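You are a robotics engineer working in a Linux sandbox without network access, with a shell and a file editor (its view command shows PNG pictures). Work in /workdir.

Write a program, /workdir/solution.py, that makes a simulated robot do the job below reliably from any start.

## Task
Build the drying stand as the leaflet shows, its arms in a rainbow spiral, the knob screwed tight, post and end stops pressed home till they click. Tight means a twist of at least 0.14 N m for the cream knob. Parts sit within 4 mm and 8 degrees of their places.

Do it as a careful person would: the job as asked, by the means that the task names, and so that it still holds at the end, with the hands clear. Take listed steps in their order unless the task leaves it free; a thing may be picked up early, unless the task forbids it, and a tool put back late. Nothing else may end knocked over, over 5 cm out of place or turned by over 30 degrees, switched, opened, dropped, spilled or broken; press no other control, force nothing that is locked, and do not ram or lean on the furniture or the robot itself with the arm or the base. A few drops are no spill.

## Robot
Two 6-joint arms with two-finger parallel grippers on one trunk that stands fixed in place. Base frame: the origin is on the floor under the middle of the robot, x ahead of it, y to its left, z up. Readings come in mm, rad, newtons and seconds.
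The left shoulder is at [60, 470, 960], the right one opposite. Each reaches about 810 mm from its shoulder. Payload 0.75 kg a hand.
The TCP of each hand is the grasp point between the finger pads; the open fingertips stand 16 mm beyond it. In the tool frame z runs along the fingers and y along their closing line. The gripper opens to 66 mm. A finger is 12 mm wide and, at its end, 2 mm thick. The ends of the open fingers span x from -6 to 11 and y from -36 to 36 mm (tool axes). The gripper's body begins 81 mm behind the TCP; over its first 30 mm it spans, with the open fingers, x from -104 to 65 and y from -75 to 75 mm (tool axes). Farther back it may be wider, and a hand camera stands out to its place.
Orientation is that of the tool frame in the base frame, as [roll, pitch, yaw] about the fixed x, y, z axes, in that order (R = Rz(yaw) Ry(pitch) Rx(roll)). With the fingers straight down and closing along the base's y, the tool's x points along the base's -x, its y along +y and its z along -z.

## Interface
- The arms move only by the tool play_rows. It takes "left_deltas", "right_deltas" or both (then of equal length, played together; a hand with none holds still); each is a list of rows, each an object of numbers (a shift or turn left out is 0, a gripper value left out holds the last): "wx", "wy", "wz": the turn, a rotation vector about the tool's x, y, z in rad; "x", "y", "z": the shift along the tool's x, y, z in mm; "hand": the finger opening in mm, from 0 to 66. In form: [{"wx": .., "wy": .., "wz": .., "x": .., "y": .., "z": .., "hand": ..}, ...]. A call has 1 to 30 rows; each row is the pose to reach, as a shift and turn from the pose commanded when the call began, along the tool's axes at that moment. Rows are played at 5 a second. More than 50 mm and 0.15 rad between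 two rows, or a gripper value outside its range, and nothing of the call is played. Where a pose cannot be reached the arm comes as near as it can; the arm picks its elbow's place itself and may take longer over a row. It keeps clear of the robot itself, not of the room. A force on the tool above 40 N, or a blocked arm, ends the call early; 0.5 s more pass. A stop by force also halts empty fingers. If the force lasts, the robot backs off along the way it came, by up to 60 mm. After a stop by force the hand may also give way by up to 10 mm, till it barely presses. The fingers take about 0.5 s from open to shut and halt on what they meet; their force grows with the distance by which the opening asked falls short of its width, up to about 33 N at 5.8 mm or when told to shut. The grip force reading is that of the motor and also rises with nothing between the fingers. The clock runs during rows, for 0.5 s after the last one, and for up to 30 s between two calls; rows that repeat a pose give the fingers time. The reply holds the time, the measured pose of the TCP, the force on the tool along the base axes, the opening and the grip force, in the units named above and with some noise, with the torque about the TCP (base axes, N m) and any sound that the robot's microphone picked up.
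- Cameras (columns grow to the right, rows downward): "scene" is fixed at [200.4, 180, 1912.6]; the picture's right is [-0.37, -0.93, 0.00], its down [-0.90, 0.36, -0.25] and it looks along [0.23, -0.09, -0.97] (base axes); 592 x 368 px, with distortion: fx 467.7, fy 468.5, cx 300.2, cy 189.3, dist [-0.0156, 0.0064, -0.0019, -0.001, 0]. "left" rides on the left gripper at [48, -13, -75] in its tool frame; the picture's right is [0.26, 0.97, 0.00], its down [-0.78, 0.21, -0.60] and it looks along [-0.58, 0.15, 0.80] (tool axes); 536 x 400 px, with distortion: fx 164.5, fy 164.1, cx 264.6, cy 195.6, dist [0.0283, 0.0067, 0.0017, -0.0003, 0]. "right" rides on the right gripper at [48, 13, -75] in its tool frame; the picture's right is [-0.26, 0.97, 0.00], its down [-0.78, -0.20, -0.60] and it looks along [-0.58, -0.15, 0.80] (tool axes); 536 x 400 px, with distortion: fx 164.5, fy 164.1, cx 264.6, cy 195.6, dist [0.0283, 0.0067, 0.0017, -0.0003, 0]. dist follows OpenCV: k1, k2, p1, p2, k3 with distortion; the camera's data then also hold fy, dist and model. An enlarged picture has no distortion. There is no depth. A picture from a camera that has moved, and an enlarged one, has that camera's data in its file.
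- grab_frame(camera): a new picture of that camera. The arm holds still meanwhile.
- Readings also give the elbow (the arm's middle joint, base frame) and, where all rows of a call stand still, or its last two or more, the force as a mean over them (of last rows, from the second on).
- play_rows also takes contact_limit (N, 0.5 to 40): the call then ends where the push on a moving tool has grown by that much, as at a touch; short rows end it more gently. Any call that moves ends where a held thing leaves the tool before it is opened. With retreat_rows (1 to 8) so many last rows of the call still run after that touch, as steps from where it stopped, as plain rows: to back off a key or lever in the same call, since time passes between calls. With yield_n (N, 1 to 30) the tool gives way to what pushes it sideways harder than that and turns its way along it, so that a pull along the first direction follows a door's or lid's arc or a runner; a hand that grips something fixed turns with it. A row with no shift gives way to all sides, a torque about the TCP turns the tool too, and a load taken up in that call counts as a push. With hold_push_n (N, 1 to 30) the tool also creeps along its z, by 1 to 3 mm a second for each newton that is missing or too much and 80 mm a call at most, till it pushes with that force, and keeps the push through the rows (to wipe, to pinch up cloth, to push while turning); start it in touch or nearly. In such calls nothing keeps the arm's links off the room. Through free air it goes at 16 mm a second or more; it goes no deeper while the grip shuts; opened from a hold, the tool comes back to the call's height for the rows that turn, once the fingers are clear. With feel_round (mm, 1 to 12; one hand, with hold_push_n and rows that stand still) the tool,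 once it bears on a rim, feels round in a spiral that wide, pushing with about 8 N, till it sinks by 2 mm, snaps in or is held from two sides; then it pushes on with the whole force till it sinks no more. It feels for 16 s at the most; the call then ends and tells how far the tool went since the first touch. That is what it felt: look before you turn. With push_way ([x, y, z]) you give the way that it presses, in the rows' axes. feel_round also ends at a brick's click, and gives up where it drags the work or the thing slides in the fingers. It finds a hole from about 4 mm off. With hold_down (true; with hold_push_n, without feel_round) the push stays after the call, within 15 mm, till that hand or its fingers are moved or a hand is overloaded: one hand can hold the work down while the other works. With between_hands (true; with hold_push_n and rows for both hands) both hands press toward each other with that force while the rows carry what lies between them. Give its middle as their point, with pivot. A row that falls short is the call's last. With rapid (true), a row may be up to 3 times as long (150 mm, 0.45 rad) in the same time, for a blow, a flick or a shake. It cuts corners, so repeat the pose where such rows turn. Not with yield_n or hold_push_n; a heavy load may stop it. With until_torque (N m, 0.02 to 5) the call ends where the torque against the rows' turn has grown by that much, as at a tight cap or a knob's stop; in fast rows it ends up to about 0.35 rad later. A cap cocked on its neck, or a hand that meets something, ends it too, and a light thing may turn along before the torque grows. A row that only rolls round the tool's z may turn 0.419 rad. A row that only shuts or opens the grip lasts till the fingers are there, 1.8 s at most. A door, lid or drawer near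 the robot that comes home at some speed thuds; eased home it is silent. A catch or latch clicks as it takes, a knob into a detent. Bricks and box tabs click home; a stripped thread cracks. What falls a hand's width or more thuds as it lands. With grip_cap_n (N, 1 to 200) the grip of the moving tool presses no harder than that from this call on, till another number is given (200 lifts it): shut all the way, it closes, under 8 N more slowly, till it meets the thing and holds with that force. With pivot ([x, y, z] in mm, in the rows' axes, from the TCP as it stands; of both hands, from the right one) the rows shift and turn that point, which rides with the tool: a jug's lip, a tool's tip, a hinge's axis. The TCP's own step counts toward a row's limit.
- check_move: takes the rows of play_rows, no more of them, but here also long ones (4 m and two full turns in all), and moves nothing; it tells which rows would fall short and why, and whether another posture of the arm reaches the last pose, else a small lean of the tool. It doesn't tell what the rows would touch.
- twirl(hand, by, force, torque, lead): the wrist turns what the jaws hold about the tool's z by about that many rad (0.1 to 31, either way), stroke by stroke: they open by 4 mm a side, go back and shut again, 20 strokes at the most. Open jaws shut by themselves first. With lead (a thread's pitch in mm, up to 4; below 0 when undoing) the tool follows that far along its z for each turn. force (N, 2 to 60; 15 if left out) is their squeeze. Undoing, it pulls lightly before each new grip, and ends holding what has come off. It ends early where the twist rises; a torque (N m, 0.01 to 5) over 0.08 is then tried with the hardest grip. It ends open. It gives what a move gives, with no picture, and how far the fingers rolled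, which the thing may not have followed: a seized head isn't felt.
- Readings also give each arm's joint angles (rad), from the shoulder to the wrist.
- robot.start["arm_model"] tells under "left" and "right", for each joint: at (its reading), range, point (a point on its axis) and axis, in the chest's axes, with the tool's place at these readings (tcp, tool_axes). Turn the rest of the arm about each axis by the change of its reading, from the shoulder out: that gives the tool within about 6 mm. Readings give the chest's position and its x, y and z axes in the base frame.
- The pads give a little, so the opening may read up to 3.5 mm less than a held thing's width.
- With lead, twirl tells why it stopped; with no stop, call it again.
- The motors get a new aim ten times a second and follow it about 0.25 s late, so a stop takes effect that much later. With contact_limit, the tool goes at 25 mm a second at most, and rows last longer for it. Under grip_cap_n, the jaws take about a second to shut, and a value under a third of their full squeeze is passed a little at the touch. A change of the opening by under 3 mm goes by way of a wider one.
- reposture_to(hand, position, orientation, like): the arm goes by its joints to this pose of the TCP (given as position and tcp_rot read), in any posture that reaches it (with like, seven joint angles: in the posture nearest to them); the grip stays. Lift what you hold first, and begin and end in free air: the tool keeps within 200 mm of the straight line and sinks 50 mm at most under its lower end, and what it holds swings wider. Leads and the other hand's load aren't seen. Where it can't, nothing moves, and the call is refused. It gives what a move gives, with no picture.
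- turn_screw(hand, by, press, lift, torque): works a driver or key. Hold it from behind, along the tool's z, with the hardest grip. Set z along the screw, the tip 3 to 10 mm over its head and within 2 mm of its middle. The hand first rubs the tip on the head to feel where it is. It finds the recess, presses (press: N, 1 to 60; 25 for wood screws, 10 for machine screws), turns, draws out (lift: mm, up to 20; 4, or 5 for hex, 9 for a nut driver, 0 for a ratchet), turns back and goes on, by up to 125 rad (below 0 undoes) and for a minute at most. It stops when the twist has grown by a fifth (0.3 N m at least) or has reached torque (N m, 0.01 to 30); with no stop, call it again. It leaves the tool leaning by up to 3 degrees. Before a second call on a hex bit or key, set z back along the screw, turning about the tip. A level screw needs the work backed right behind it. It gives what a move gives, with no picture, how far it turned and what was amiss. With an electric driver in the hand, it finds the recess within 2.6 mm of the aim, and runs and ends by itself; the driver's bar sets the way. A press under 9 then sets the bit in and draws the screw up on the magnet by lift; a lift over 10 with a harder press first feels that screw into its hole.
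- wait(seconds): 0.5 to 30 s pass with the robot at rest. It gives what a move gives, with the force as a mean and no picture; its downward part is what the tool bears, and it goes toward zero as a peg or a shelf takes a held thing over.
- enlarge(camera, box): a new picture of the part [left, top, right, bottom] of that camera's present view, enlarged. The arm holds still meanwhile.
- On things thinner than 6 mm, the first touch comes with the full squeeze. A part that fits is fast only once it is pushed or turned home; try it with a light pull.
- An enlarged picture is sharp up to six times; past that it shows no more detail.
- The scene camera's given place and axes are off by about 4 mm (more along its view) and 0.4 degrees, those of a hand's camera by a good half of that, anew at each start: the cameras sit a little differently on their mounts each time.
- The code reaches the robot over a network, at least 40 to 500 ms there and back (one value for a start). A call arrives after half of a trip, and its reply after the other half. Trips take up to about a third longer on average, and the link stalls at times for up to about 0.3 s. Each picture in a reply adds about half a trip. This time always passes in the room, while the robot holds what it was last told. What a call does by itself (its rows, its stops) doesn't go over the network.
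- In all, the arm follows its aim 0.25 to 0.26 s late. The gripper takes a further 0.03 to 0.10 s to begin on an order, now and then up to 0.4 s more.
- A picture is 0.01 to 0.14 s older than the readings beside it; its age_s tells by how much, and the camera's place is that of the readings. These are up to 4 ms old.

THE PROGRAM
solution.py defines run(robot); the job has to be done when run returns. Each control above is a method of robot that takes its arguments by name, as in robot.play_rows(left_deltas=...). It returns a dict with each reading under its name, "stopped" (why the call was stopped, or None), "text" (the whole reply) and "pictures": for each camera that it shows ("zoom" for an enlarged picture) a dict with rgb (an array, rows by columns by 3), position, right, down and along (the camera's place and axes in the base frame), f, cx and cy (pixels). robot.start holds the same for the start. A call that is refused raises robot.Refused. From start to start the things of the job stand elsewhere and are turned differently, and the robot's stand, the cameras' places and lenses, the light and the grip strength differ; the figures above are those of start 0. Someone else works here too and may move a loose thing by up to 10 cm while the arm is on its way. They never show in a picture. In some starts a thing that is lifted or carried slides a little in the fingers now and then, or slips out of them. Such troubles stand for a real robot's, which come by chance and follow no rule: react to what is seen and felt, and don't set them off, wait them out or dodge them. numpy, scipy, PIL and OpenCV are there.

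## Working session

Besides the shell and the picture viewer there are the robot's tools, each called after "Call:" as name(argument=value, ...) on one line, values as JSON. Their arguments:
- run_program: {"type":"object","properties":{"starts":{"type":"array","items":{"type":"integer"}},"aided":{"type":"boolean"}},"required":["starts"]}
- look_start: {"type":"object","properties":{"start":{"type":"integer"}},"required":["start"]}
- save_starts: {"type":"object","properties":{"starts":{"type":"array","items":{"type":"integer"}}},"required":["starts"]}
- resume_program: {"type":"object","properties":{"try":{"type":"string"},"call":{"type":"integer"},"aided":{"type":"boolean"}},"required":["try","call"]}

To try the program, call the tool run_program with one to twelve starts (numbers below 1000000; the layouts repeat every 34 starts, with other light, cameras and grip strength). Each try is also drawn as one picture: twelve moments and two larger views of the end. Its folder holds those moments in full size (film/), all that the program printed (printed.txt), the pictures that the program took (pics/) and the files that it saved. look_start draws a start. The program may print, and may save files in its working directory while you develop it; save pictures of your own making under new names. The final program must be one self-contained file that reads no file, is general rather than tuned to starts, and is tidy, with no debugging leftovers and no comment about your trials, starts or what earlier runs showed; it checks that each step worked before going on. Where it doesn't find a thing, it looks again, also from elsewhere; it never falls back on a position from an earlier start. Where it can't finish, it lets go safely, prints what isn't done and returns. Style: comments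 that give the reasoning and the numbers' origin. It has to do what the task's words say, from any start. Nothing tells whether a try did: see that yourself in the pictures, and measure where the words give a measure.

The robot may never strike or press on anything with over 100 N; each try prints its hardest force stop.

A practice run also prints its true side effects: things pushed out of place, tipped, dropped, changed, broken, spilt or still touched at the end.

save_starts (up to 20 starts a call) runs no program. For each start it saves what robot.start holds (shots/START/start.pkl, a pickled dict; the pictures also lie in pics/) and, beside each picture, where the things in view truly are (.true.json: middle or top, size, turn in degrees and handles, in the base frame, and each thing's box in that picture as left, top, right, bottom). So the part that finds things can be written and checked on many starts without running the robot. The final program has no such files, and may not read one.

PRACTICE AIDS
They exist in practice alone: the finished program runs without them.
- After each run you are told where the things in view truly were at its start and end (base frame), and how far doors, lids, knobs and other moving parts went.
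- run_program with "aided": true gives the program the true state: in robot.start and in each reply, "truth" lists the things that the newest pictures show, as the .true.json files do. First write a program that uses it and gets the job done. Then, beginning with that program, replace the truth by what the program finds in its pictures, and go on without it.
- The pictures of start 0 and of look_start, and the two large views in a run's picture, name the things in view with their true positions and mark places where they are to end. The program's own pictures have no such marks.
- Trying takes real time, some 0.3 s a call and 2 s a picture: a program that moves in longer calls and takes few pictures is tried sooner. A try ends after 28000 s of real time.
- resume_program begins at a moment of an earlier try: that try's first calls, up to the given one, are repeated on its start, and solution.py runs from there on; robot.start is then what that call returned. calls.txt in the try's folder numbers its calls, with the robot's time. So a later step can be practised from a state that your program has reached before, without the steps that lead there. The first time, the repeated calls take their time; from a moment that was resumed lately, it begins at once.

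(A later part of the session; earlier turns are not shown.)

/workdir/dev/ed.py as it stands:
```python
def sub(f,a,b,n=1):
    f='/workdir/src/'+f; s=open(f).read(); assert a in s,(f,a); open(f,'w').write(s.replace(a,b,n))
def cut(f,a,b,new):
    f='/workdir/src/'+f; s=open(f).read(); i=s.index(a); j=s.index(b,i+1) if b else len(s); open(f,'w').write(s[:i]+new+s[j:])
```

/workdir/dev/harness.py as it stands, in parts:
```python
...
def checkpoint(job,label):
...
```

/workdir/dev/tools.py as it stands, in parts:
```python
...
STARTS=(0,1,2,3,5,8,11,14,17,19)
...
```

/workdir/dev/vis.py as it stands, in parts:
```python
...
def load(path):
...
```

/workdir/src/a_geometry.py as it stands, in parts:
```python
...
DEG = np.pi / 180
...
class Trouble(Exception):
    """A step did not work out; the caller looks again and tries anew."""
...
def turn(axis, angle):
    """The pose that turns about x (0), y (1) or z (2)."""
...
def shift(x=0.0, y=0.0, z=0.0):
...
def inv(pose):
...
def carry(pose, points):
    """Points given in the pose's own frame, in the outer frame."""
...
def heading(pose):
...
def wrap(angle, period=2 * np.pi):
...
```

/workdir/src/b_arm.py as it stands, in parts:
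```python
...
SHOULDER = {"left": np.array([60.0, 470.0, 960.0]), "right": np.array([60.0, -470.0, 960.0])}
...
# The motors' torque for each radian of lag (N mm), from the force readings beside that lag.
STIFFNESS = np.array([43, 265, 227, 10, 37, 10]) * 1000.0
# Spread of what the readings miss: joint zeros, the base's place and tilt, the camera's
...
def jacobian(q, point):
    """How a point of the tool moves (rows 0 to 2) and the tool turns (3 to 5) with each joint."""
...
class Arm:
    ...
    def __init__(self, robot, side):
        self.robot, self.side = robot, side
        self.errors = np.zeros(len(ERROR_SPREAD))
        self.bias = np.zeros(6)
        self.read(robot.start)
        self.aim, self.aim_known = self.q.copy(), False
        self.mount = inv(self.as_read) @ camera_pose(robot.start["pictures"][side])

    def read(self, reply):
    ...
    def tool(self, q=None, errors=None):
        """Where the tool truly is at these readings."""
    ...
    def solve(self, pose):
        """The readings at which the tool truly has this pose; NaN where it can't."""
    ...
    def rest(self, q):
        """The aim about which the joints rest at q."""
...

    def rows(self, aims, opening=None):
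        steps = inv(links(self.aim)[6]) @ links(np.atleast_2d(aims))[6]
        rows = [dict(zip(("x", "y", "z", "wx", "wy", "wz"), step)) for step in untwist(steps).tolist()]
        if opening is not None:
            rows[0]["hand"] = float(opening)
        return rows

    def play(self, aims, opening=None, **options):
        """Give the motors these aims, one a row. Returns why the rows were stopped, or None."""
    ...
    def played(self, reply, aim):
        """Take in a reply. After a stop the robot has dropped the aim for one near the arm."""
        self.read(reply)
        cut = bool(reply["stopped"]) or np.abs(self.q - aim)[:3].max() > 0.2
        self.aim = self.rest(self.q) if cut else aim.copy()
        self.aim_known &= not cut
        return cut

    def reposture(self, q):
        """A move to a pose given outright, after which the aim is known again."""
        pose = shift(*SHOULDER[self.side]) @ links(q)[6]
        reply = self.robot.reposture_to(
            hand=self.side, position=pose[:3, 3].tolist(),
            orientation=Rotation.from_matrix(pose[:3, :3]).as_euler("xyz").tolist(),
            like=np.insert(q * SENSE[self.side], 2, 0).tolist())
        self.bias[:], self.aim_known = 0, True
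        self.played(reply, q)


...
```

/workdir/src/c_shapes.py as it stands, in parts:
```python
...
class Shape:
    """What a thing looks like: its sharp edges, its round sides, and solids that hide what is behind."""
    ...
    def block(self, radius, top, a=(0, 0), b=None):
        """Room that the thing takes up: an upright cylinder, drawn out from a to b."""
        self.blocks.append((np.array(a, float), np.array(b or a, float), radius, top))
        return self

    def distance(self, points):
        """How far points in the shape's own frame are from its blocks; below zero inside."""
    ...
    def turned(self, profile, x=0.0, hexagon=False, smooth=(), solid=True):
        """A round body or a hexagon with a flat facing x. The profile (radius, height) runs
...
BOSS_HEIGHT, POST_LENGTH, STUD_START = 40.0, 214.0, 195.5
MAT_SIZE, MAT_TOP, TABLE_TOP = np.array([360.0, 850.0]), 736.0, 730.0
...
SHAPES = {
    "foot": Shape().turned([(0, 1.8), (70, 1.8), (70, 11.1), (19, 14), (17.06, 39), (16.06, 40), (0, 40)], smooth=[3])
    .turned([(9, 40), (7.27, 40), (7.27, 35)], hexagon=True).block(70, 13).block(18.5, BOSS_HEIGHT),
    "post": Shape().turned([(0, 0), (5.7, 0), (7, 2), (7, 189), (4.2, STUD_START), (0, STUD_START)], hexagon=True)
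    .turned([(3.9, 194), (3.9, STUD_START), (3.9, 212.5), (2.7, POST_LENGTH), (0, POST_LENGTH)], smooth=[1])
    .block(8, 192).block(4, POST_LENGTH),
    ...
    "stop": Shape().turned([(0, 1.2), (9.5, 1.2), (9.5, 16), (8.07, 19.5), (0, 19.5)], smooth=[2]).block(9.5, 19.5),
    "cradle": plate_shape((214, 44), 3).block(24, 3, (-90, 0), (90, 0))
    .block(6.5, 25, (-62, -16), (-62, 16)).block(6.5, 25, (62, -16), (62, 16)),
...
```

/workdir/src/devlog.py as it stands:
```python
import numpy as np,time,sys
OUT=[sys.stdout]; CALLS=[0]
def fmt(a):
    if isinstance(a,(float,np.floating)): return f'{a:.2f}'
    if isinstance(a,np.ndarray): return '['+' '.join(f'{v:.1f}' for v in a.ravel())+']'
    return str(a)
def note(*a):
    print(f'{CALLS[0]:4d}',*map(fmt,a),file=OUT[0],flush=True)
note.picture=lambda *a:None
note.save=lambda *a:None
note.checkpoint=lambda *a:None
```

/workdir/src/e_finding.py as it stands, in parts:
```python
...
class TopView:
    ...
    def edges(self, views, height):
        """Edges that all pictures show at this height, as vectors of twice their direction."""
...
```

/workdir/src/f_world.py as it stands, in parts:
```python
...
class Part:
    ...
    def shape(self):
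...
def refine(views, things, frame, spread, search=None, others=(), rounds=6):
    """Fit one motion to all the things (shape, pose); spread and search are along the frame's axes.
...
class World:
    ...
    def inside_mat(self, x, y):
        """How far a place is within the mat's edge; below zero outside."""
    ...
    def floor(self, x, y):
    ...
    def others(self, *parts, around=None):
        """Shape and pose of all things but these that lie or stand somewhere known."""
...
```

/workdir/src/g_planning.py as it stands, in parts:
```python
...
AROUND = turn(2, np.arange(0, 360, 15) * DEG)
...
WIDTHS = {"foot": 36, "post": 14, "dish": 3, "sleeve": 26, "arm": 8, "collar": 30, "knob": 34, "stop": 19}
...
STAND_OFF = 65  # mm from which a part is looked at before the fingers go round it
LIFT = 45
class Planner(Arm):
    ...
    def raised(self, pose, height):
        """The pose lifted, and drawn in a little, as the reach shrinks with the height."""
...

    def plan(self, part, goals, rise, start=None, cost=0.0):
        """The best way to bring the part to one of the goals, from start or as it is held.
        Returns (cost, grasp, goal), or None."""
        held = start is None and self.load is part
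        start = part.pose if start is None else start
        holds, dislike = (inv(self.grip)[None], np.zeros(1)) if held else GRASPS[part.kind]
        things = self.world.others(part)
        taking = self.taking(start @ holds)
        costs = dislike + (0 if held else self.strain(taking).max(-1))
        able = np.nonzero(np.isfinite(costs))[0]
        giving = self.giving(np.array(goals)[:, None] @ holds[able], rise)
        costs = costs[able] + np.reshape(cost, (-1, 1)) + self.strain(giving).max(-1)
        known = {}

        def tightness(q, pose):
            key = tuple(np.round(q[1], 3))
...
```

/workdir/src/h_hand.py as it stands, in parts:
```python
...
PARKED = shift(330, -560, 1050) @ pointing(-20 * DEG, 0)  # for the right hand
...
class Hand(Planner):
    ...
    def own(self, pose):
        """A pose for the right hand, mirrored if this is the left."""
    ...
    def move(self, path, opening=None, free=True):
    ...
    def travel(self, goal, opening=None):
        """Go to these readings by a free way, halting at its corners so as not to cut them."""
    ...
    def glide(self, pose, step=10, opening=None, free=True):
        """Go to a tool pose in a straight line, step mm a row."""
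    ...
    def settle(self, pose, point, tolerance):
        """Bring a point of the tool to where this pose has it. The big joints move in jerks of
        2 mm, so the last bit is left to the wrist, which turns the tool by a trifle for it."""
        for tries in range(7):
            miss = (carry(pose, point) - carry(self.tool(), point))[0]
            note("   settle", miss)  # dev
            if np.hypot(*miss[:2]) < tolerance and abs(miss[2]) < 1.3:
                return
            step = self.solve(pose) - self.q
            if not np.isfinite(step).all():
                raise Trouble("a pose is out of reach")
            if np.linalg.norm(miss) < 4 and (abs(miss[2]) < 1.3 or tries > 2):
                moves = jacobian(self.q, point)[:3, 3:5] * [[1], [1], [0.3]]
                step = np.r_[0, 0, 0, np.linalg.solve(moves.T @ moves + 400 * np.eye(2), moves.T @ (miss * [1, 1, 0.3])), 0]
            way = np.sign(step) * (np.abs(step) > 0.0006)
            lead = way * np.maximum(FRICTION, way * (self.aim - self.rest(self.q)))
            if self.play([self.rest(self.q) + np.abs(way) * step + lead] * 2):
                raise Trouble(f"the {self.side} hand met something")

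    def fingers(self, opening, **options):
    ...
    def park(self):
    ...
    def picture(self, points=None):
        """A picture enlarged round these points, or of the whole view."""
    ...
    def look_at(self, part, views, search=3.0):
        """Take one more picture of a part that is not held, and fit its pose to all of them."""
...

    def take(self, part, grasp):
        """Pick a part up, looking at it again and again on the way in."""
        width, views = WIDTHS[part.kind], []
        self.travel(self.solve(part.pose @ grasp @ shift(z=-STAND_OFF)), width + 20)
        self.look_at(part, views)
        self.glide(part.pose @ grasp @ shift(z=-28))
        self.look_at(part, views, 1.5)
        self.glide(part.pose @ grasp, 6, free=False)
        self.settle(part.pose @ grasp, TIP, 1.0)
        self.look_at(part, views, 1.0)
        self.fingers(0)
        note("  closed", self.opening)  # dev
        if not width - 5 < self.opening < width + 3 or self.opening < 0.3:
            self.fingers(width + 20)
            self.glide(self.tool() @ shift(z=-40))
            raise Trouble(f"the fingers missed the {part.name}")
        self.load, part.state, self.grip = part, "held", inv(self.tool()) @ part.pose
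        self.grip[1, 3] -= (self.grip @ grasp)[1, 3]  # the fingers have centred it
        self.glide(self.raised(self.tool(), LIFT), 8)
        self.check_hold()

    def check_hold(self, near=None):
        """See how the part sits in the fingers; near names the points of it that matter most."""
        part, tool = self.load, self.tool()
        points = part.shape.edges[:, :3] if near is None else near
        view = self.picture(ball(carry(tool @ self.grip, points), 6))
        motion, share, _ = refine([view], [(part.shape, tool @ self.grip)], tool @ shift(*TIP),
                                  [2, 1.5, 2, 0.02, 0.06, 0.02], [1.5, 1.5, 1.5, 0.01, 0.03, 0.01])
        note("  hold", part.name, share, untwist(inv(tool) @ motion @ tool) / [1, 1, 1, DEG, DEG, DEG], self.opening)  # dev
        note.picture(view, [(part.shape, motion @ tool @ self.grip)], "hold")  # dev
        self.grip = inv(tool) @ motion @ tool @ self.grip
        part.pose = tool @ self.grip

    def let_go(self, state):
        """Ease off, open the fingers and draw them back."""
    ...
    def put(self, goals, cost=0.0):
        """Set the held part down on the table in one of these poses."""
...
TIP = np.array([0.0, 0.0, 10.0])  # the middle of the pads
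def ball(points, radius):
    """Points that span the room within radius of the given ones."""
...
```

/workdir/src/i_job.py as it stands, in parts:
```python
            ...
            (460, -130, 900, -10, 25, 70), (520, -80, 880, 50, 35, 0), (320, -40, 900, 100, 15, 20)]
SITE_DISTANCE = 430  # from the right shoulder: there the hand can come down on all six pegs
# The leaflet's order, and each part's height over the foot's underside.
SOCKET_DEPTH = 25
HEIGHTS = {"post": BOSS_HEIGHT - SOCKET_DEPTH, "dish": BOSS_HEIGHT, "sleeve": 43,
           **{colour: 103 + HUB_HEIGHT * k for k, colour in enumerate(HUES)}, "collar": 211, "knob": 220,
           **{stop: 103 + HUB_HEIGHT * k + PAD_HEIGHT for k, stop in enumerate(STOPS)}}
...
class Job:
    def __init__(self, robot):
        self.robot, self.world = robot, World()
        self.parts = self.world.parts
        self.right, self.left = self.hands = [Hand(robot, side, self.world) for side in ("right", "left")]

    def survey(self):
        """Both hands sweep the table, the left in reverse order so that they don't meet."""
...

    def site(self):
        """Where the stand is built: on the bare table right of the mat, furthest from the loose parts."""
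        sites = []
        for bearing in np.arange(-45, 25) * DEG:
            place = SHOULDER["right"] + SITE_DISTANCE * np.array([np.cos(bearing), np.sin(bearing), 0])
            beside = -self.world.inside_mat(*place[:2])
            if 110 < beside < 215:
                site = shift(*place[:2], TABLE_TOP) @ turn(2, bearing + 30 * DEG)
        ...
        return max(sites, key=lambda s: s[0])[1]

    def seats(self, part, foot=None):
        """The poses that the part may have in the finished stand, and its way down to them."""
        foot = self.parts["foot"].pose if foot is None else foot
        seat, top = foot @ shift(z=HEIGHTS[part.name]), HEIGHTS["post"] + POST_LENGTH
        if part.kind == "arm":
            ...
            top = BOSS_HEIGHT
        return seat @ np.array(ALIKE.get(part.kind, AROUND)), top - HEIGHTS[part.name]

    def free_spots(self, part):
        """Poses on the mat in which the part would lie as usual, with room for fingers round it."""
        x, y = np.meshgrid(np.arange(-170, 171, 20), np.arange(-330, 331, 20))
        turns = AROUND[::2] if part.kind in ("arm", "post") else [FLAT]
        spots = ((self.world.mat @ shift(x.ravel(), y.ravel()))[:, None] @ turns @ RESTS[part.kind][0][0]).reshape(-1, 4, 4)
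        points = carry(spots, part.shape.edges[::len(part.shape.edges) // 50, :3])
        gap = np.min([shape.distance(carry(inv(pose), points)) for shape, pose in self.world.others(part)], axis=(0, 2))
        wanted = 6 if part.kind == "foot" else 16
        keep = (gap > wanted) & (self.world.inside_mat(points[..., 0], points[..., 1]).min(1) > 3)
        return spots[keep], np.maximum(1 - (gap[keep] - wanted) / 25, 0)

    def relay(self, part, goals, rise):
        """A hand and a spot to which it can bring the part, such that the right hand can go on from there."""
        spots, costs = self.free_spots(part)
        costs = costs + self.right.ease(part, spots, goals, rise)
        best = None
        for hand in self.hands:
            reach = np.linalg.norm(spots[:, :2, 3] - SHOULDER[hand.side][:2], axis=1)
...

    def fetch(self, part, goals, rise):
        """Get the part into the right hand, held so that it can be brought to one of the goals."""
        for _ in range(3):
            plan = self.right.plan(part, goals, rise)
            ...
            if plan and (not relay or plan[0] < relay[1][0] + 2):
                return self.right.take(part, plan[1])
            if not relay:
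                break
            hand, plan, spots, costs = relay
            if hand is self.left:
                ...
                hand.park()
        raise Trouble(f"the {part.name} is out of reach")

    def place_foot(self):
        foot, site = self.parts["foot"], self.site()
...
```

```bash
cd /workdir/dev; python3 - <<'E'
from ed import *
sub('b_arm.py','[43, 265, 227, 10, 37, 10]','[70, 200, 230, 88, 122, 21]')
sub('b_arm.py','''        """Take in a reply. After a stop the robot has dropped the aim for one near the arm."""
        self.read(reply)
        cut = bool(reply["stopped"]) or np.abs(self.q - aim)[:3].max() > 0.2
        self.aim = self.rest(self.q) if cut else aim.copy()
        self.aim_known &= not cut
        return cut
''','''        """Take in a reply. After a stop the robot has dropped the aim for the measured pose."""
        self.read(reply)
        cut = bool(reply["stopped"]) or np.abs(self.q - aim)[:3].max() > 0.3
        self.aim = (self.q if cut else aim).copy()
        return cut
''')
sub('b_arm.py','self.aim, self.aim_known = self.q.copy(), False','self.aim = self.q.copy()')
sub('b_arm.py','self.bias[:], self.aim_known = 0, True','self.bias[:] = 0')
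sub('b_arm.py','''    def rows(self''','''    def lag(self, q, force, point):
        """How far the aim must lead for this point of the tool to press with this force."""
        return np.asarray(force, float) @ jacobian(q, point)[..., :3, :] / STIFFNESS

    def rows(self''')
sub('c_shapes.py','''    "cradle":''','''    "socket": Shape().turned([(17.06, 39), (16.06, 40), (7.27, 40)]).turned([(9, 40), (7.27, 40), (7.27, 35)], hexagon=True),
    "cradle":''')
cut('h_hand.py','    def take(self','    def check_hold','''    def grab(self, part, grasp):
        """Shut the fingers on a part, looking at it again and again on the way in."""
        width, views = WIDTHS[part.kind], []
        self.travel(self.solve(part.pose @ grasp @ shift(z=-STAND_OFF)), width + 20)
        self.look_at(part, views)
        self.glide(part.pose @ grasp @ shift(z=-28))
        self.look_at(part, views, 1.5)
        self.glide(part.pose @ grasp, 6, free=False)
        self.settle(part.pose @ grasp, TIP, 1.5 if part.kind != "foot" else 3)
        self.look_at(part, views, 1.0)
        self.fingers(0)
        note("  closed", self.opening)  # dev
        if not width - 5 < self.opening < width + 3 or self.opening < 0.3:
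            self.fingers(width + 20)
            self.glide(self.tool() @ shift(z=-40))
            raise Trouble(f"the fingers missed the {part.name}")
        self.load, part.state, self.grip = part, "held", inv(self.tool()) @ part.pose
        self.grip[1, 3] -= (self.grip @ grasp)[1, 3]  # the fingers have centred it

    def take(self, part, grasp):
        self.grab(part, grasp)
        self.glide(self.raised(self.tool(), LIFT), 8)
        self.check_hold()

    def drag(self, goal):
        """Slide the held foot straight to the goal. It takes some 12 N, and 4 N of lift ease that."""
        for _ in range(3):
            now = self.tool() @ self.grip
            way, angle = goal[:3, 3] - now[:3, 3], wrap(heading(goal) - heading(now))
            length = np.hypot(*way[:2])
            note("   drag", way, angle / DEG, self.force, self.opening)  # dev
            if length < 8 and abs(angle) < 4 * DEG:
                break
            shares = np.linspace(0, 1, int(max(length / 10, abs(angle) / 0.04)) + 2)
            path = self.solve(shift(*np.outer(way, shares)) @ shift(*now[:3, 3]) @ turn(2, angle * shares)
                              @ shift(*-now[:3, 3]) @ self.tool())
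            pull = np.r_[way[:2] / max(length, 15) * 11, 4]
            self.move(path + self.lag(path, pull, TIP), free=False)
        self.play([self.rest(self.q)] * 2)

    def read_socket(self, foot):
        """Find how the foot's hexagon is turned, from a close picture of it."""
        middle = carry(foot.pose, [0, 0, BOSS_HEIGHT])[0]
        view = self.picture(ball(middle, 24))
        fits = []
        for pose in foot.pose @ turn(2, np.arange(-24, 25, 12) * DEG):
            motion, share, _ = refine([view], [(SHAPES["socket"], pose)], shift(*middle), [2, 2, 0.5, 1e-3, 1e-3, 0.2],
                                      [1, 1, 0.2, 0, 0, 0.08])
            fits.append((share, motion @ pose))
        share, pose = max(fits, key=lambda f: f[0])
        note("  socket", [(round(s, 2), round(heading(p) / DEG, 1)) for s, p in fits])  # dev
        note.picture(view, [(SHAPES["socket"], pose)], "socket")  # dev
        foot.pose = foot.pose @ turn(2, heading(inv(foot.pose) @ pose))

''')
sub('h_hand.py','if np.hypot(*miss[:2]) < tolerance and abs(miss[2]) < 1.3:','if np.hypot(*miss[:2]) < tolerance and abs(miss[2]) < max(tolerance, 1.3):')
cut('i_job.py','    def site(self)','    def seats(','''    def lane(self):
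        """The corners of a way for the foot to the bare table right of the mat, and the parts that
        are in that way or would end up under the stand's arms."""
        foot, mat = self.parts["foot"], self.world.mat

        def on_mat(xs, ys):
            return carry(mat, [(x, y, 0) for x in xs for y in ys])

        sites = on_mat(range(-100, 200, 20), range(-620, -540, 25)) if self.site is None else self.site[None, :3, 3]
        reach = np.linalg.norm(sites[:, :2] - SHOULDER["right"][:2], axis=1)
        sites, reach = sites[abs(reach - SITE_DISTANCE) < 55], reach[abs(reach - SITE_DISTANCE) < 55]
        here = carry(inv(mat), foot.pose[:3, 3])[0]
        firsts = np.r_[foot.pose[None, :3, 3], on_mat(range(-100, 101, 10), np.arange(-160, here[1], 40)).reshape(-1, 3)]
        seconds = on_mat(range(-100, 101, 10), [-400]) if here[1] > -380 else foot.pose[None, :3, 3]
        things = [p for p in self.parts.values() if p is not foot and p.state == "loose"]

        def leg(a, b):
            """For each pair of ends: the length, and each thing's distance from the foot's rim."""
            a, b = a[:, None, None], b[None, :, None]
            points = (a + np.linspace(0, 1, 25)[:, None] * (b - a)) * [1, 1, 0] + [0, 0, MAT_TOP + 3]
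            gaps = [p.shape.distance(carry(inv(p.pose), points)).min(-1) - 70 for p in things]
            return np.linalg.norm(b - a, axis=-1)[..., 0], np.stack(gaps, -1)

        (one, gap1), (two, gap2), (three, gap3) = leg(foot.pose[None, :3, 3], firsts), leg(firsts, seconds), leg(seconds, sites)
        # The stand's arms stand out by 123 mm, and the hand needs room beside them for the later parts.
        later = [0 if p.kind in ("cradle", "post", "dish", "sleeve") else 120 for p in things]
        at_site = np.stack([p.shape.distance(carry(inv(p.pose), sites)) - 70 for p in things], -1) - later
        gaps = np.minimum(np.minimum(gap1[0, :, None], gap2)[:, :, None], np.minimum(gap3, at_site))
        fixed = np.array([p.kind in ("cradle", "post") for p in things])
        trouble = np.where(gaps < np.where(fixed, 3, 12), np.where(fixed, 50, 1), np.maximum(25 - gaps, 0) / 40)
        costs = (trouble.sum(-1) + ((one[0, :, None] + two)[:, :, None] + three) / 500
                 + ((reach - SITE_DISTANCE) / 60) ** 2 / 2)
        i, j, k = np.unravel_index(costs.argmin(), costs.shape)
        outwards = sites[k] - SHOULDER["right"]
        # So turned, no arm of the stand points straight at the robot, where the wrist's roll ends.
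        self.site = shift(*sites[k, :2], TABLE_TOP) @ turn(2, np.arctan2(outwards[1], outwards[0]) + 30 * DEG)
        return (np.array([foot.pose[:3, 3], firsts[i], seconds[j], sites[k]]),
                [p for p, gap, stays in zip(things, gaps[i, j, k], fixed) if gap < 12 and not stays])

''')
cut('i_job.py','    def free_spots(','    def relay(','''    def free_spots(self, part):
        """Poses on the mat or right of it in which the part would lie as usual, with room for the fingers."""
        x, y = np.meshgrid(np.arange(-170, 300, 20), np.arange(-690, 200, 20))
        turns = AROUND[::2] if part.kind in ("arm", "post") else [FLAT]
        places = carry(self.world.mat, np.c_[x.ravel(), y.ravel(), 0 * x.ravel()])
        places = places[np.linalg.norm(places[:, :2] - SHOULDER["right"][:2], axis=1) < 720]
        spots = shift(*places[:, :2].T, self.world.floor(*places[:, :2].T))
        spots = (spots[:, None] @ turns @ RESTS[part.kind][0][0]).reshape(-1, 4, 4)
        points = carry(spots, part.shape.edges[::len(part.shape.edges) // 40, :3])
        things = [*self.world.others(part), (SHAPES["behind"], self.world.mat), *self.kept_free]
        gap = np.min([shape.distance(carry(inv(pose), points)) for shape, pose in things], axis=(0, 2))
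        inside, (x, y, _) = self.world.inside_mat(points[..., 0], points[..., 1]), carry(inv(self.world.mat), points).T
        on_table = (inside.max(1) < -8) & (y.max(0) < -430) & (y.min(0) > -715) & (x.min(0) > -165)
        keep = (gap > 14) & ((inside.min(1) > 3) | on_table)
        return spots[keep], np.maximum(1 - (gap[keep] - 14) / 25, 0)

''')
cut('i_job.py','            hand, plan, spots, costs = relay','        raise Trouble(f"the {part.name} is out','''            self.shift_part(part, *relay)
''')
cut('i_job.py','    def place_foot(',None,'''    def shift_part(self, part, hand, plan, spots, costs):
        self.call(hand)
        hand.take(part, plan[1])
        hand.put(spots, costs)

    def call(self, hand):
        """Let this hand have the table to itself."""
        for other in self.hands:
            if other is not hand and np.abs(other.q - other.solve(other.own(PARKED))).max() > 0.1:
                other.park()

    def slide_foot(self, corners):
        """One leg of the foot's way, as long as one grip allows; by the right hand if it can."""
        foot = self.parts["foot"]
        way = next((c - corners[0] for c in corners[1:] if np.hypot(*(c - corners[0])[:2]) > 25), corners[-1] - corners[0])
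        length = np.hypot(*way[:2]) + 1e-6
        for limit, hand, share in itertools.product((2.5, 6), self.hands, (1, 0.7, 0.45, 0.25)):
            place = corners[0] + way * min(1, 300 / length) * share
            place[2] = self.world.floor(*place[:2])
            last = np.linalg.norm(place[:2] - self.site[:2, 3]) < 25
            turns = np.arange(-60, 61, 15) * DEG
            if last:
                turns = wrap(heading(self.site) - heading(foot.pose), 60 * DEG) + np.array([-60, 0, 60]) * DEG
            goals = shift(*place) @ turn(2, heading(foot.pose) + turns)
            plan = hand.plan(foot, goals, 0, cost=(turns / (70 * DEG)) ** 2)
            if plan and plan[0] < limit:
                note("slide", hand.side, plan[0], corners[0], place)  # dev
                self.call(hand)
                hand.grab(foot, plan[1])
                hand.drag(plan[2])
                hand.let_go("loose")
                foot.pose = shift(*foot.pose[:2, 3], self.world.floor(*foot.pose[:2, 3])) @ turn(2, heading(foot.pose))
                hand.look_at(foot, [], 4)
                return hand.read_socket(foot)
        raise Trouble("the foot is out of reach")

    def place_foot(self):
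        """The foot is too heavy to carry and stands too far off to build on it, so it is slid."""
        foot = self.parts["foot"]
        for _ in range(20):
            corners, in_lane = self.lane()
            note("lane", corners[:, :2], [p.name for p in in_lane])  # dev
            lane = Shape().block(195, 50, corners[-1, :2])
            for a, b in itertools.pairwise(corners[:, :2]):
                lane.block(80, 50, a, b)
            self.kept_free = [(lane, shift(z=TABLE_TOP))]
            off = inv(self.site) @ foot.pose
            if in_lane:
                relay = self.relay(in_lane[0], *self.seats(in_lane[0], self.site))
                if not relay:
                    raise Trouble(f"no place is free for the {in_lane[0].name}")
                self.shift_part(in_lane[0], *relay)
            elif np.hypot(*off[:2, 3]) > 25 or abs(wrap(heading(off), 60 * DEG)) > 9 * DEG:
                self.slide_foot(corners)
            else:
                foot.pose, foot.state = foot.pose @ turn(2, -np.round(heading(off) / (60 * DEG)) * 60 * DEG), "fitted"
                self.kept_free = [(Shape().block(195, 50), foot.pose)]
                return
            note.checkpoint(self, "leg")  # dev
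        raise Trouble("the foot doesn't get to its place")
''')
sub('i_job.py','''        self.parts = self.world.parts
''','''        self.parts, self.site, self.kept_free = self.world.parts, None, []
''')
sub('i_job.py','''                return self.right.take(part, plan[1])''','''                self.call(self.right)
                return self.right.take(part, plan[1])''')
sub('i_job.py','SITE_DISTANCE = 430','SITE_DISTANCE = 410')
sub('i_job.py','top - HEIGHTS[part.name]','top - HEIGHTS[part.name] + HOVER')
sub('i_job.py','SOCKET_DEPTH = 25','SOCKET_DEPTH = 25\nHOVER = 25  # mm over its entry from which a part is aimed')
sub('c_shapes.py','np.array(b or a, float)','np.array(a if b is None else b, float)')
sub('i_job.py','''    def fetch(self, part, goals, rise):
        """Get the part into the right hand, held so that it can be brought to one of the goals."""
''','''    def fetch(self, part):
        """Get the part into the right hand, held so that it can be brought to its seat."""
        goals, rise = self.seats(part)
''')
E
cat > t21.py <<'E'
from tools import *
from i_job import *
def mkjob(s):
    st,log=pickle.load(open(f'/workdir/runs/011_start{s}/survey.pkl','rb'))
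    errs,W=pickle.load(open(f'/tmp/world{s}.pkl','rb'))
    J=Job(type('R',(),{'start':st})); J.world=W; J.parts=W.parts
    for h,e in zip(J.hands,errs): h.world=W; h.errors=e
    return J
def tilt(g,pose):
    T=pose@g; return round(np.arcsin(-T[2,0])/DEG)
import i_job,h_hand
i_job.note=n=lambda *a:None; n.checkpoint=n
def fake(J,out):
    def shift_part(part,hand,plan,spots,costs):
        out.append(f'[{part.name[:3]} {hand.side[0]}{plan[0]:.1f}]'); part.pose=plan[2]
    J.shift_part=shift_part; J.call=lambda h:None
    for h in J.hands:
        h.grab=h.let_go=h.look_at=h.read_socket=lambda *a:None
        def drag(goal,h=h): out.append(f'<{h.side[0]} {goal[0,3]:.0f},{goal[1,3]:.0f}>'); J.parts['foot'].pose=goal
        h.drag=drag
        def take(part,g): 
            plan=J.right.plan(part,*J.seats(part)); out.append(f'{part.name[:3]}:{plan[0]:.1f}t{tilt(g,plan[2])}')
        h.take=take
if __name__=='__main__':
  for s in (STARTS if len(sys.argv)<2 else map(int,sys.argv[1:])):
    J=mkjob(s); out=[]; t=time.time(); fake(J,out)
    try: J.place_foot()
    except Trouble as e: print(s,out,e); continue
    for name in HEIGHTS:
        p=J.parts[name]
        try:
            if p.state=='loose': J.fetch(p)
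        except Trouble as e: out.append(name+':NONE')
        p.pose,p.state=J.seats(p)[0][0],'fitted'
    print(s,round(time.time()-t),' '.join(out),flush=True)
E
export OMP_NUM_THREADS=1 OPENBLAS_NUM_THREADS=1; (timeout 500 python3 t21.py 0 1 2 3 5 > /tmp/o1 2>&1 & timeout 500 python3 t21.py 8 11 14 17 19 > /tmp/o2 2>&1; wait); cat /tmp/o1 /tmp/o2
```

```text
Traceback (most recent call last):
  File "/workdir/dev/t21.py", line 27, in <module>
    try: J.place_foot()
         ~~~~~~~~~~~~^^
  File "/workdir/src/i_job.py", line 189, in place_foot
    corners, in_lane = self.lane()
                       ~~~~~~~~~^^
  File "/workdir/src/i_job.py", line 58, in lane
    firsts = np.r_[foot.pose[None, :3, 3], on_mat(range(-100, 101, 10), np.arange(-160, here[1], 40)).reshape(-1, 3)]
                                           ~~~~~~^^^^^^^^^^^^^^^^^^^^^^^^^^^^^^^^^^^^^^^^^^^^^^^^^^^^
  File "/workdir/src/i_job.py", line 52, in on_mat
    return carry(mat, [(x, y, 0) for x in xs for y in ys])
  File "/workdir/src/a_geometry.py", line 50, in carry
    return np.atleast_2d(points) @ np.swapaxes(pose[..., :3, :3], -1, -2) + pose[..., None, :3, 3]
           ~~~~~~~~~~~~~~~~~~~~~~^~~~~~~~~~~~~~~~~~~~~~~~~~~~~~~~~~~~~~~~
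ValueError: matmul: Input operand 1 has a mismatch in its core dimension 0, with gufunc signature (n?,k),(k,m?)->(n?,m?) (size 3 is different from 0)
8 ['[red r6.0]'] no place is free for the yellow
Traceback (most recent call last):
  File "/workdir/dev/t21.py", line 27, in <module>
    try: J.place_foot()
         ~~~~~~~~~~~~^^
  File "/workdir/src/i_job.py", line 189, in place_foot
    corners, in_lane = self.lane()
                       ~~~~~~~~~^^
  File "/workdir/src/i_job.py", line 58, in lane
    firsts = np.r_[foot.pose[None, :3, 3], on_mat(range(-100, 101, 10), np.arange(-160, here[1], 40)).reshape(-1, 3)]
                                           ~~~~~~^^^^^^^^^^^^^^^^^^^^^^^^^^^^^^^^^^^^^^^^^^^^^^^^^^^^
  File "/workdir/src/i_job.py", line 52, in on_mat
    return carry(mat, [(x, y, 0) for x in xs for y in ys])
  File "/workdir/src/a_geometry.py", line 50, in carry
    return np.atleast_2d(points) @ np.swapaxes(pose[..., :3, :3], -1, -2) + pose[..., None, :3, 3]
           ~~~~~~~~~~~~~~~~~~~~~~^~~~~~~~~~~~~~~~~~~~~~~~~~~~~~~~~~~~~~~~
ValueError: matmul: Input operand 1 has a mismatch in its core dimension 0, with gufunc signature (n?,k),(k,m?)->(n?,m?) (size 3 is different from 0)
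```

```bash
cd /workdir/dev; python3 - <<'E'
from ed import *
sub('i_job.py','return carry(mat, [(x, y, 0) for x in xs for y in ys])','return carry(mat, np.reshape([(x, y, 0) for x in xs for y in ys], (-1, 3)))')
sub('i_job.py','np.arange(-160, here[1], 40)).reshape(-1, 3)]','np.arange(-160, here[1], 40))]')
sub('i_job.py','''        """The corners of a way for the foot to the bare table right of the mat, and the parts that
        are in that way or would end up under the stand's arms."""''','''        """The corners of a way for the foot to the bare table right of the mat, and the parts in that way."""''')
cut('i_job.py',"        # The stand's arms stand out by 123 mm",'        fixed = np','''        gaps = np.minimum(np.minimum(gap1[0, :, None], gap2)[:, :, None], gap3)
        crowding = sum(np.maximum(1 - p.shape.distance(carry(inv(p.pose), sites)) / OVERHANG, 0) for p in things)
''')
sub('i_job.py','+ ((reach - SITE_DISTANCE) / 60) ** 2 / 2)','+ ((reach - SITE_DISTANCE) / 60) ** 2 / 2 + 2 * crowding)')
sub('i_job.py','SOCKET_DEPTH = 25','OVERHANG = 200  # from the post: the stand\'s arms, and room for the hand beside them\nSOCKET_DEPTH = 25')
sub('i_job.py','''            lane = Shape().block(195, 50, corners[-1, :2])
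''','''            lane = Shape().block(95, 50, corners[-1, :2])
''')
sub('i_job.py','''                self.kept_free = [(Shape().block(195, 50), foot.pose)]
                return
''','''                self.kept_free = [(Shape().block(OVERHANG, 50), foot.pose)]
                return self.clear_site()
''')
sub('i_job.py','''                relay = self.relay(in_lane[0], *self.seats(in_lane[0], self.site))
                if not relay:
                    raise Trouble(f"no place is free for the {in_lane[0].name}")
                self.shift_part(in_lane[0], *relay)
''','''                self.set_aside(in_lane[0])
''')
sub('i_job.py','''        return spots[keep], np.maximum(1 - (gap[keep] - 14) / 25, 0)
''','''        from_site = np.linalg.norm(points[keep, :, :2] - self.site[:2, 3], axis=2).mean(1)
        return spots[keep], np.maximum(1 - (gap[keep] - 14) / 25, 0) / 2 + np.maximum(1 - from_site / OVERHANG, 0) * 3
''')
sub('i_job.py','''    def call(self''','''    def set_aside(self, part):
        relay = self.relay(part, *self.seats(part, self.site))
        if not relay:
            raise Trouble(f"no place is free for the {part.name}")
        self.shift_part(part, *relay)

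    def clear_site(self):
        """Move the parts away that the growing stand would bar the hand from."""
        stand = []
        for part in map(self.parts.get, HEIGHTS):
            goals, rise = self.seats(part)
            if part.state == "loose" and np.linalg.norm(part.middle[:2] - self.site[:2, 3]) < OVERHANG + 60:
                plan = self.right.plan(part, goals, rise, more=stand)
                if not plan or plan[0] > 3:
                    self.set_aside(part)
            stand += [(part.shape, goals[0])] * (part.kind == "arm" or part.kind == "post")

    def call(self''')
sub('g_planning.py','start=None, cost=0.0):','start=None, cost=0.0, more=()):')
sub('g_planning.py','''        things = self.world.others(part)
''','''        things = [*self.world.others(part), *more]
''')
sub('i_job.py','''        seat, top = foot @ shift(z=HEIGHTS[part.name])''','''        seat, top = foot @ shift(z=HEIGHTS[part.name])''')
E
export OMP_NUM_THREADS=1 OPENBLAS_NUM_THREADS=1; (timeout 500 python3 t21.py 0 1 2 3 5 > /tmp/o1 2>&1 & timeout 500 python3 t21.py 8 11 14 17 19 > /tmp/o2 2>&1; wait); cat /tmp/o1 /tmp/o2
```

```text
0 18 [red r0.9] [yel r1.3] <l 487,-7> <r 477,-87> <r 476,-367> <r 466,-512> pos:1.0t60 [dis l0.9] dis:0.6t30 [sle l0.8] sle:2.0t55 red:0.4t-15 [ora l2.1] ora:0.8t-25 yel:0.3t-10 [gre l2.6] gre:2.2t-20 blu:0.3t-15 [pur l2.2] pur:0.7t-10 col:1.4t25 kno:0.4t15 red:0.1t10 ora:0.5t20 yel:0.1t5 gre:1.8t30 blu:0.3t10 pur:1.0t25
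1 22 [red r0.6] [yel r1.3] [blu r1.7] <l 508,-73> <r 478,-123> <r 419,-363> <r 429,-583> [yel r0.1] pos:1.1t55 [dis l0.9] dis:0.6t30 [sle l0.9] sle:3.0t55 red:0.4t-15 [ora l1.9] ora:0.8t-25 yel:0.0t-10 [gre l2.1] gre:0.8t10 blu:0.6t5 [pur l2.1] pur:0.7t-15 col:0.1t0 kno:0.4t15 red:0.9t20 ora:0.6t20 yel:0.1t5 gre:2.0t30 blu:0.3t15 pur:1.2t25
2 24 [col r0.2] [red r1.0] [yel r0.7] <r 391,-68> <r 385,-308> <r 458,-501> pos:1.3t60 [dis l0.3] dis:0.6t30 [sle l1.0] sle:2.4t55 red:1.3t-15 [ora l1.4] ora:0.9t-25 yel:0.4t-20 [gre l0.6] gre:0.4t5 blu:0.3t-15 [pur l0.7] pur:0.3t5 col:0.1t-10 kno:0.0t0 red:0.7t20 ora:0.1t5 yel:0.3t15 gre:0.0t0 blu:0.2t10 pur:0.0t0
3 16 [col r0.1] [red r1.0] [yel r1.5] <r 509,-60> <r 464,-356> <r 454,-419> <r 442,-614> pos:1.0t65 [dis l0.9] dis:0.7t30 sleeve:NONE red:0.7t-15 [ora l2.0] ora:0.8t-25 yel:0.6t-20 [gre l2.4] gre:1.8t-20 blu:0.4t-15 [pur l2.3] pur:0.9t-15 col:0.0t0 kno:2.4t15 red:0.8t20 ora:0.5t20 yel:0.1t5 gre:1.1t25 blu:0.0t5 pur:0.7t20
5 20 [red r0.5] [yel r1.0] <r 428,-125> <r 428,-365> <r 418,-585> pos:1.5t65 [dis l0.4] dis:0.7t30 [sle l1.1] sle:3.0t55 red:0.2t-15 [ora l1.3] ora:0.7t-15 yel:0.2t0 [gre l1.1] gre:0.4t5 blu:0.3t-15 [pur l1.2] pur:0.6t-15 col:0.1t10 kno:0.1t10 red:0.3t10 ora:0.0t0 yel:0.0t0 gre:0.3t15 blu:0.6t20 pur:0.0t5
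8 22 [red r0.5] [yel r0.5] <l 381,-75> <r 380,-315> <r 470,-485> pos:1.4t60 [dis l0.3] dis:0.6t30 sleeve:NONE red:0.4t-15 [ora l0.8] ora:0.7t10 yel:0.1t-20 [gre l0.6] gre:0.2t0 blu:0.3t-15 [pur l0.9] pur:0.2t5 [col l4.3] col:0.0t0 kno:0.0t0 red:0.6t20 ora:0.1t5 yel:0.2t10 gre:0.0t0 blu:0.6t10 pur:0.0t0
11 23 [col r0.2] [red r0.7] [yel r1.0] [blu r0.8] <r 432,-161> <r 396,-402> <r 450,-621> pos:1.2t65 [dis l0.3] dis:0.6t30 sle:5.7t55 red:2.5t-15 [ora l1.5] ora:1.0t-30 yel:0.5t10 [gre l1.2] gre:0.5t5 blu:0.3t-15 [pur l1.6] pur:0.8t15 col:0.0t0 kno:1.6t0 red:0.0t0 ora:0.0t0 yel:0.0t0 gre:0.5t20 blu:0.3t10 pur:0.2t10
14 23 [col r0.2] [red r0.8] [yel r0.9] <r 448,-175> <r 369,-455> <r 400,-675> [red r0.1] pos:1.0t45 [dis l0.2] dis:0.7t30 [sle l1.4] sle:2.3t55 red:0.2t-15 [ora l1.2] ora:1.0t-30 yel:0.3t5 [gre l1.2] gre:0.5t5 blu:0.3t-10 [pur l1.2] pur:0.6t-10 col:0.0t0 kno:0.0t0 red:0.0t0 ora:0.0t0 yel:0.1t5 gre:0.3t15 blu:0.0t0 pur:0.0t0
17 22 [col r0.1] [red r1.1] [yel r1.3] <r 428,-163> <r 431,-403> <r 443,-597> [red r0.1] pos:1.2t45 [dis l0.3] dis:0.6t30 sle:3.5t55 red:0.7t-15 [ora l1.4] ora:0.9t-30 yel:0.1t-10 [gre l1.1] gre:0.4t5 blu:0.3t-15 [pur l1.3] pur:0.6t-10 col:0.0t0 kno:1.5t0 red:0.2t10 ora:0.0t0 yel:0.2t10 gre:0.0t5 blu:0.4t15 pur:0.0t0
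19 16 [col r0.0] [red r1.3] [yel r1.7] <r 497,-84> <r 487,-124> <r 464,-364> <r 461,-559> [red r0.6] pos:1.1t60 [dis l0.8] dis:0.6t30 red:0.7t-15 [ora l2.0] ora:0.8t-25 yel:1.8t-25 [gre l2.3] gre:0.9t10 blu:0.3t-15 [pur l2.3] pur:0.9t-15 col:0.0t0 kno:0.4t15 red:2.1t30 ora:1.2t25 yel:1.0t25 gre:0.1t5 blu:0.3t15 pur:0.9t5
```

```bash
cd /workdir/dev; cat > script.py <<'E'
from harness import *
def script(job):
    P=job.parts; R=job.right
    if not hasattr(job,'site'): job.site,job.kept_free=None,[]
    if job.world.mat is None:
        job.survey(); note.checkpoint(job,'surveyed')
    if P['foot'].state!='fitted':
        job.place_foot(); note.checkpoint(job,'foot')
    job.fetch(P['post']); note.checkpoint(job,'post held')
E
cat > lg <<'E'
#!/bin/bash
# lg RUN [from] [to] [grep -v pattern]
f=$(ls -d /workdir/runs/$1* | head -1)/log.txt
awk -v a=${2:-0} -v b=${3:-99999} '{n=$1+0; if ($1 ~ /^[0-9]+$/) cur=n; if (cur>=a && cur<=b) print}' $f | grep -v "found\|rejected\|${4:-zzzz}" | grep -v '^ *[~^]*$' | cut -c1-${W:-200}
E
chmod +x lg
```

```text
(no output)
```

Call:
resume_program(try="012_start0", call=67)

```text
start 0: the program ran to its end; ended at 91 s after 4 calls; force stops 0; side effects: none; picture: runs/015_start0/film.png
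truly, at the start (base frame, mm): cream stand foot middle [545.0, 40.0, 756.0], turned -90.0 degrees; white drip dish middle [549.0, 419.0, 745.0], turned 91.0 degrees; white sleeve middle [566.0, 222.0, 766.0], turned -96.0 degrees; red stand arm middle [445.0, -230.0, 747.0], turned -90.0 degrees; orange stand arm middle [371.0, 400.0, 747.0], turned 90.0 degrees; yellow stand arm middle [510.0, -230.0, 747.0], turned -90.0 degrees; green stand arm middle [458.0, 178.0, 747.0], turned -179.0 degrees; blue stand arm middle [374.0, -164.0, 747.0], turned -86.0 degrees; purple stand arm middle [445.0, 310.0, 747.0], turned 90.0 degrees; steel collar middle [581.0, -85.0, 740.0], turned -52.0 degrees; steel post middle [380.0, 33.0, 755.0], turned 176.0 degrees; white end stop middle [585.0, -160.0, 746.0], turned -90.0 degrees; white end stop middle [585.0, -210.0, 746.0], turned -90.0 degrees; white end stop middle [585.0, -260.0, 746.0], turned -90.0 degrees; white end stop middle [645.0, -160.0, 746.0], turned -90.0 degrees; white end stop middle [645.0, -210.0, 746.0], turned -90.0 degrees
truly, at the end (base frame, mm): cream stand foot middle [545.0, 40.0, 756.0], turned -90.0 degrees; white drip dish middle [549.0, 419.0, 745.0], turned 91.0 degrees; white sleeve middle [566.0, 222.0, 766.0], turned -96.0 degrees; red stand arm middle [417.0, -284.0, 747.0], turned -91.0 degrees; orange stand arm middle [371.0, 400.0, 747.0], turned 90.0 degrees; yellow stand arm middle [510.0, -230.0, 747.0], turned -90.0 degrees; green stand arm middle [458.0, 178.0, 747.0], turned -179.0 degrees; blue stand arm middle [374.0, -164.0, 747.0], turned -86.0 degrees; purple stand arm middle [445.0, 310.0, 747.0], turned 90.0 degrees; steel collar middle [581.0, -85.0, 740.0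], turned -52.0 degrees; steel post middle [380.0, 33.0, 755.0], turned 176.0 degrees; white end stop middle [585.0, -160.0, 746.0], turned -90.0 degrees; white end stop middle [585.0, -210.0, 746.0], turned -90.0 degrees; white end stop middle [585.0, -260.0, 746.0], turned -90.0 degrees; white end stop middle [645.0, -160.0, 746.0], turned -90.0 degrees; white end stop middle [645.0, -210.0, 746.0], turned -90.0 degrees
EXC Trouble('the red is not where it was')
```

```bash
cd /workdir/dev; ./lg 015 0 9999 '  move'
```

```text
  67 RESUMED /workdir/dev/ck/012_start0_67.npy 0.70
  67 lane [544.6 37.2 487.3 -6.4 466.5 -366.3 466.2 -511.3] ['red', 'yellow']
  69   look_at red 0.74 0.74 [-0.3 -0.4 0.5] [-0.1 -0.4 -0.0]
  71   look_at red 0.42 0.12 [0.0 -0.0 0.0] [-0.0 0.0 0.0]
  71 Traceback (most recent call last):
  File "/workdir/dev/harness.py", line 49, in run
    import script; script.script(job)
  File "/workdir/dev/script.py", line 8, in script
    job.place_foot(); note.checkpoint(job,'foot')
  File "/workdir/src/i_job.py", line 213, in place_foot
    self.set_aside(in_lane[0])
  File "/workdir/src/i_job.py", line 157, in set_aside
    self.shift_part(part, *relay)
  File "/workdir/src/i_job.py", line 150, in shift_part
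    hand.take(part, plan[1])
  File "/workdir/src/h_hand.py", line 114, in take
    self.grab(part, grasp)
  File "/workdir/src/h_hand.py", line 100, in grab
    self.look_at(part, views, 1.5)
  File "/workdir/src/h_hand.py", line 91, in look_at
    raise Trouble(f"the {part.name} is not where it was")
a_geometry.Trouble: the red is not where it was
  71 END real 7 clock 90.40
```

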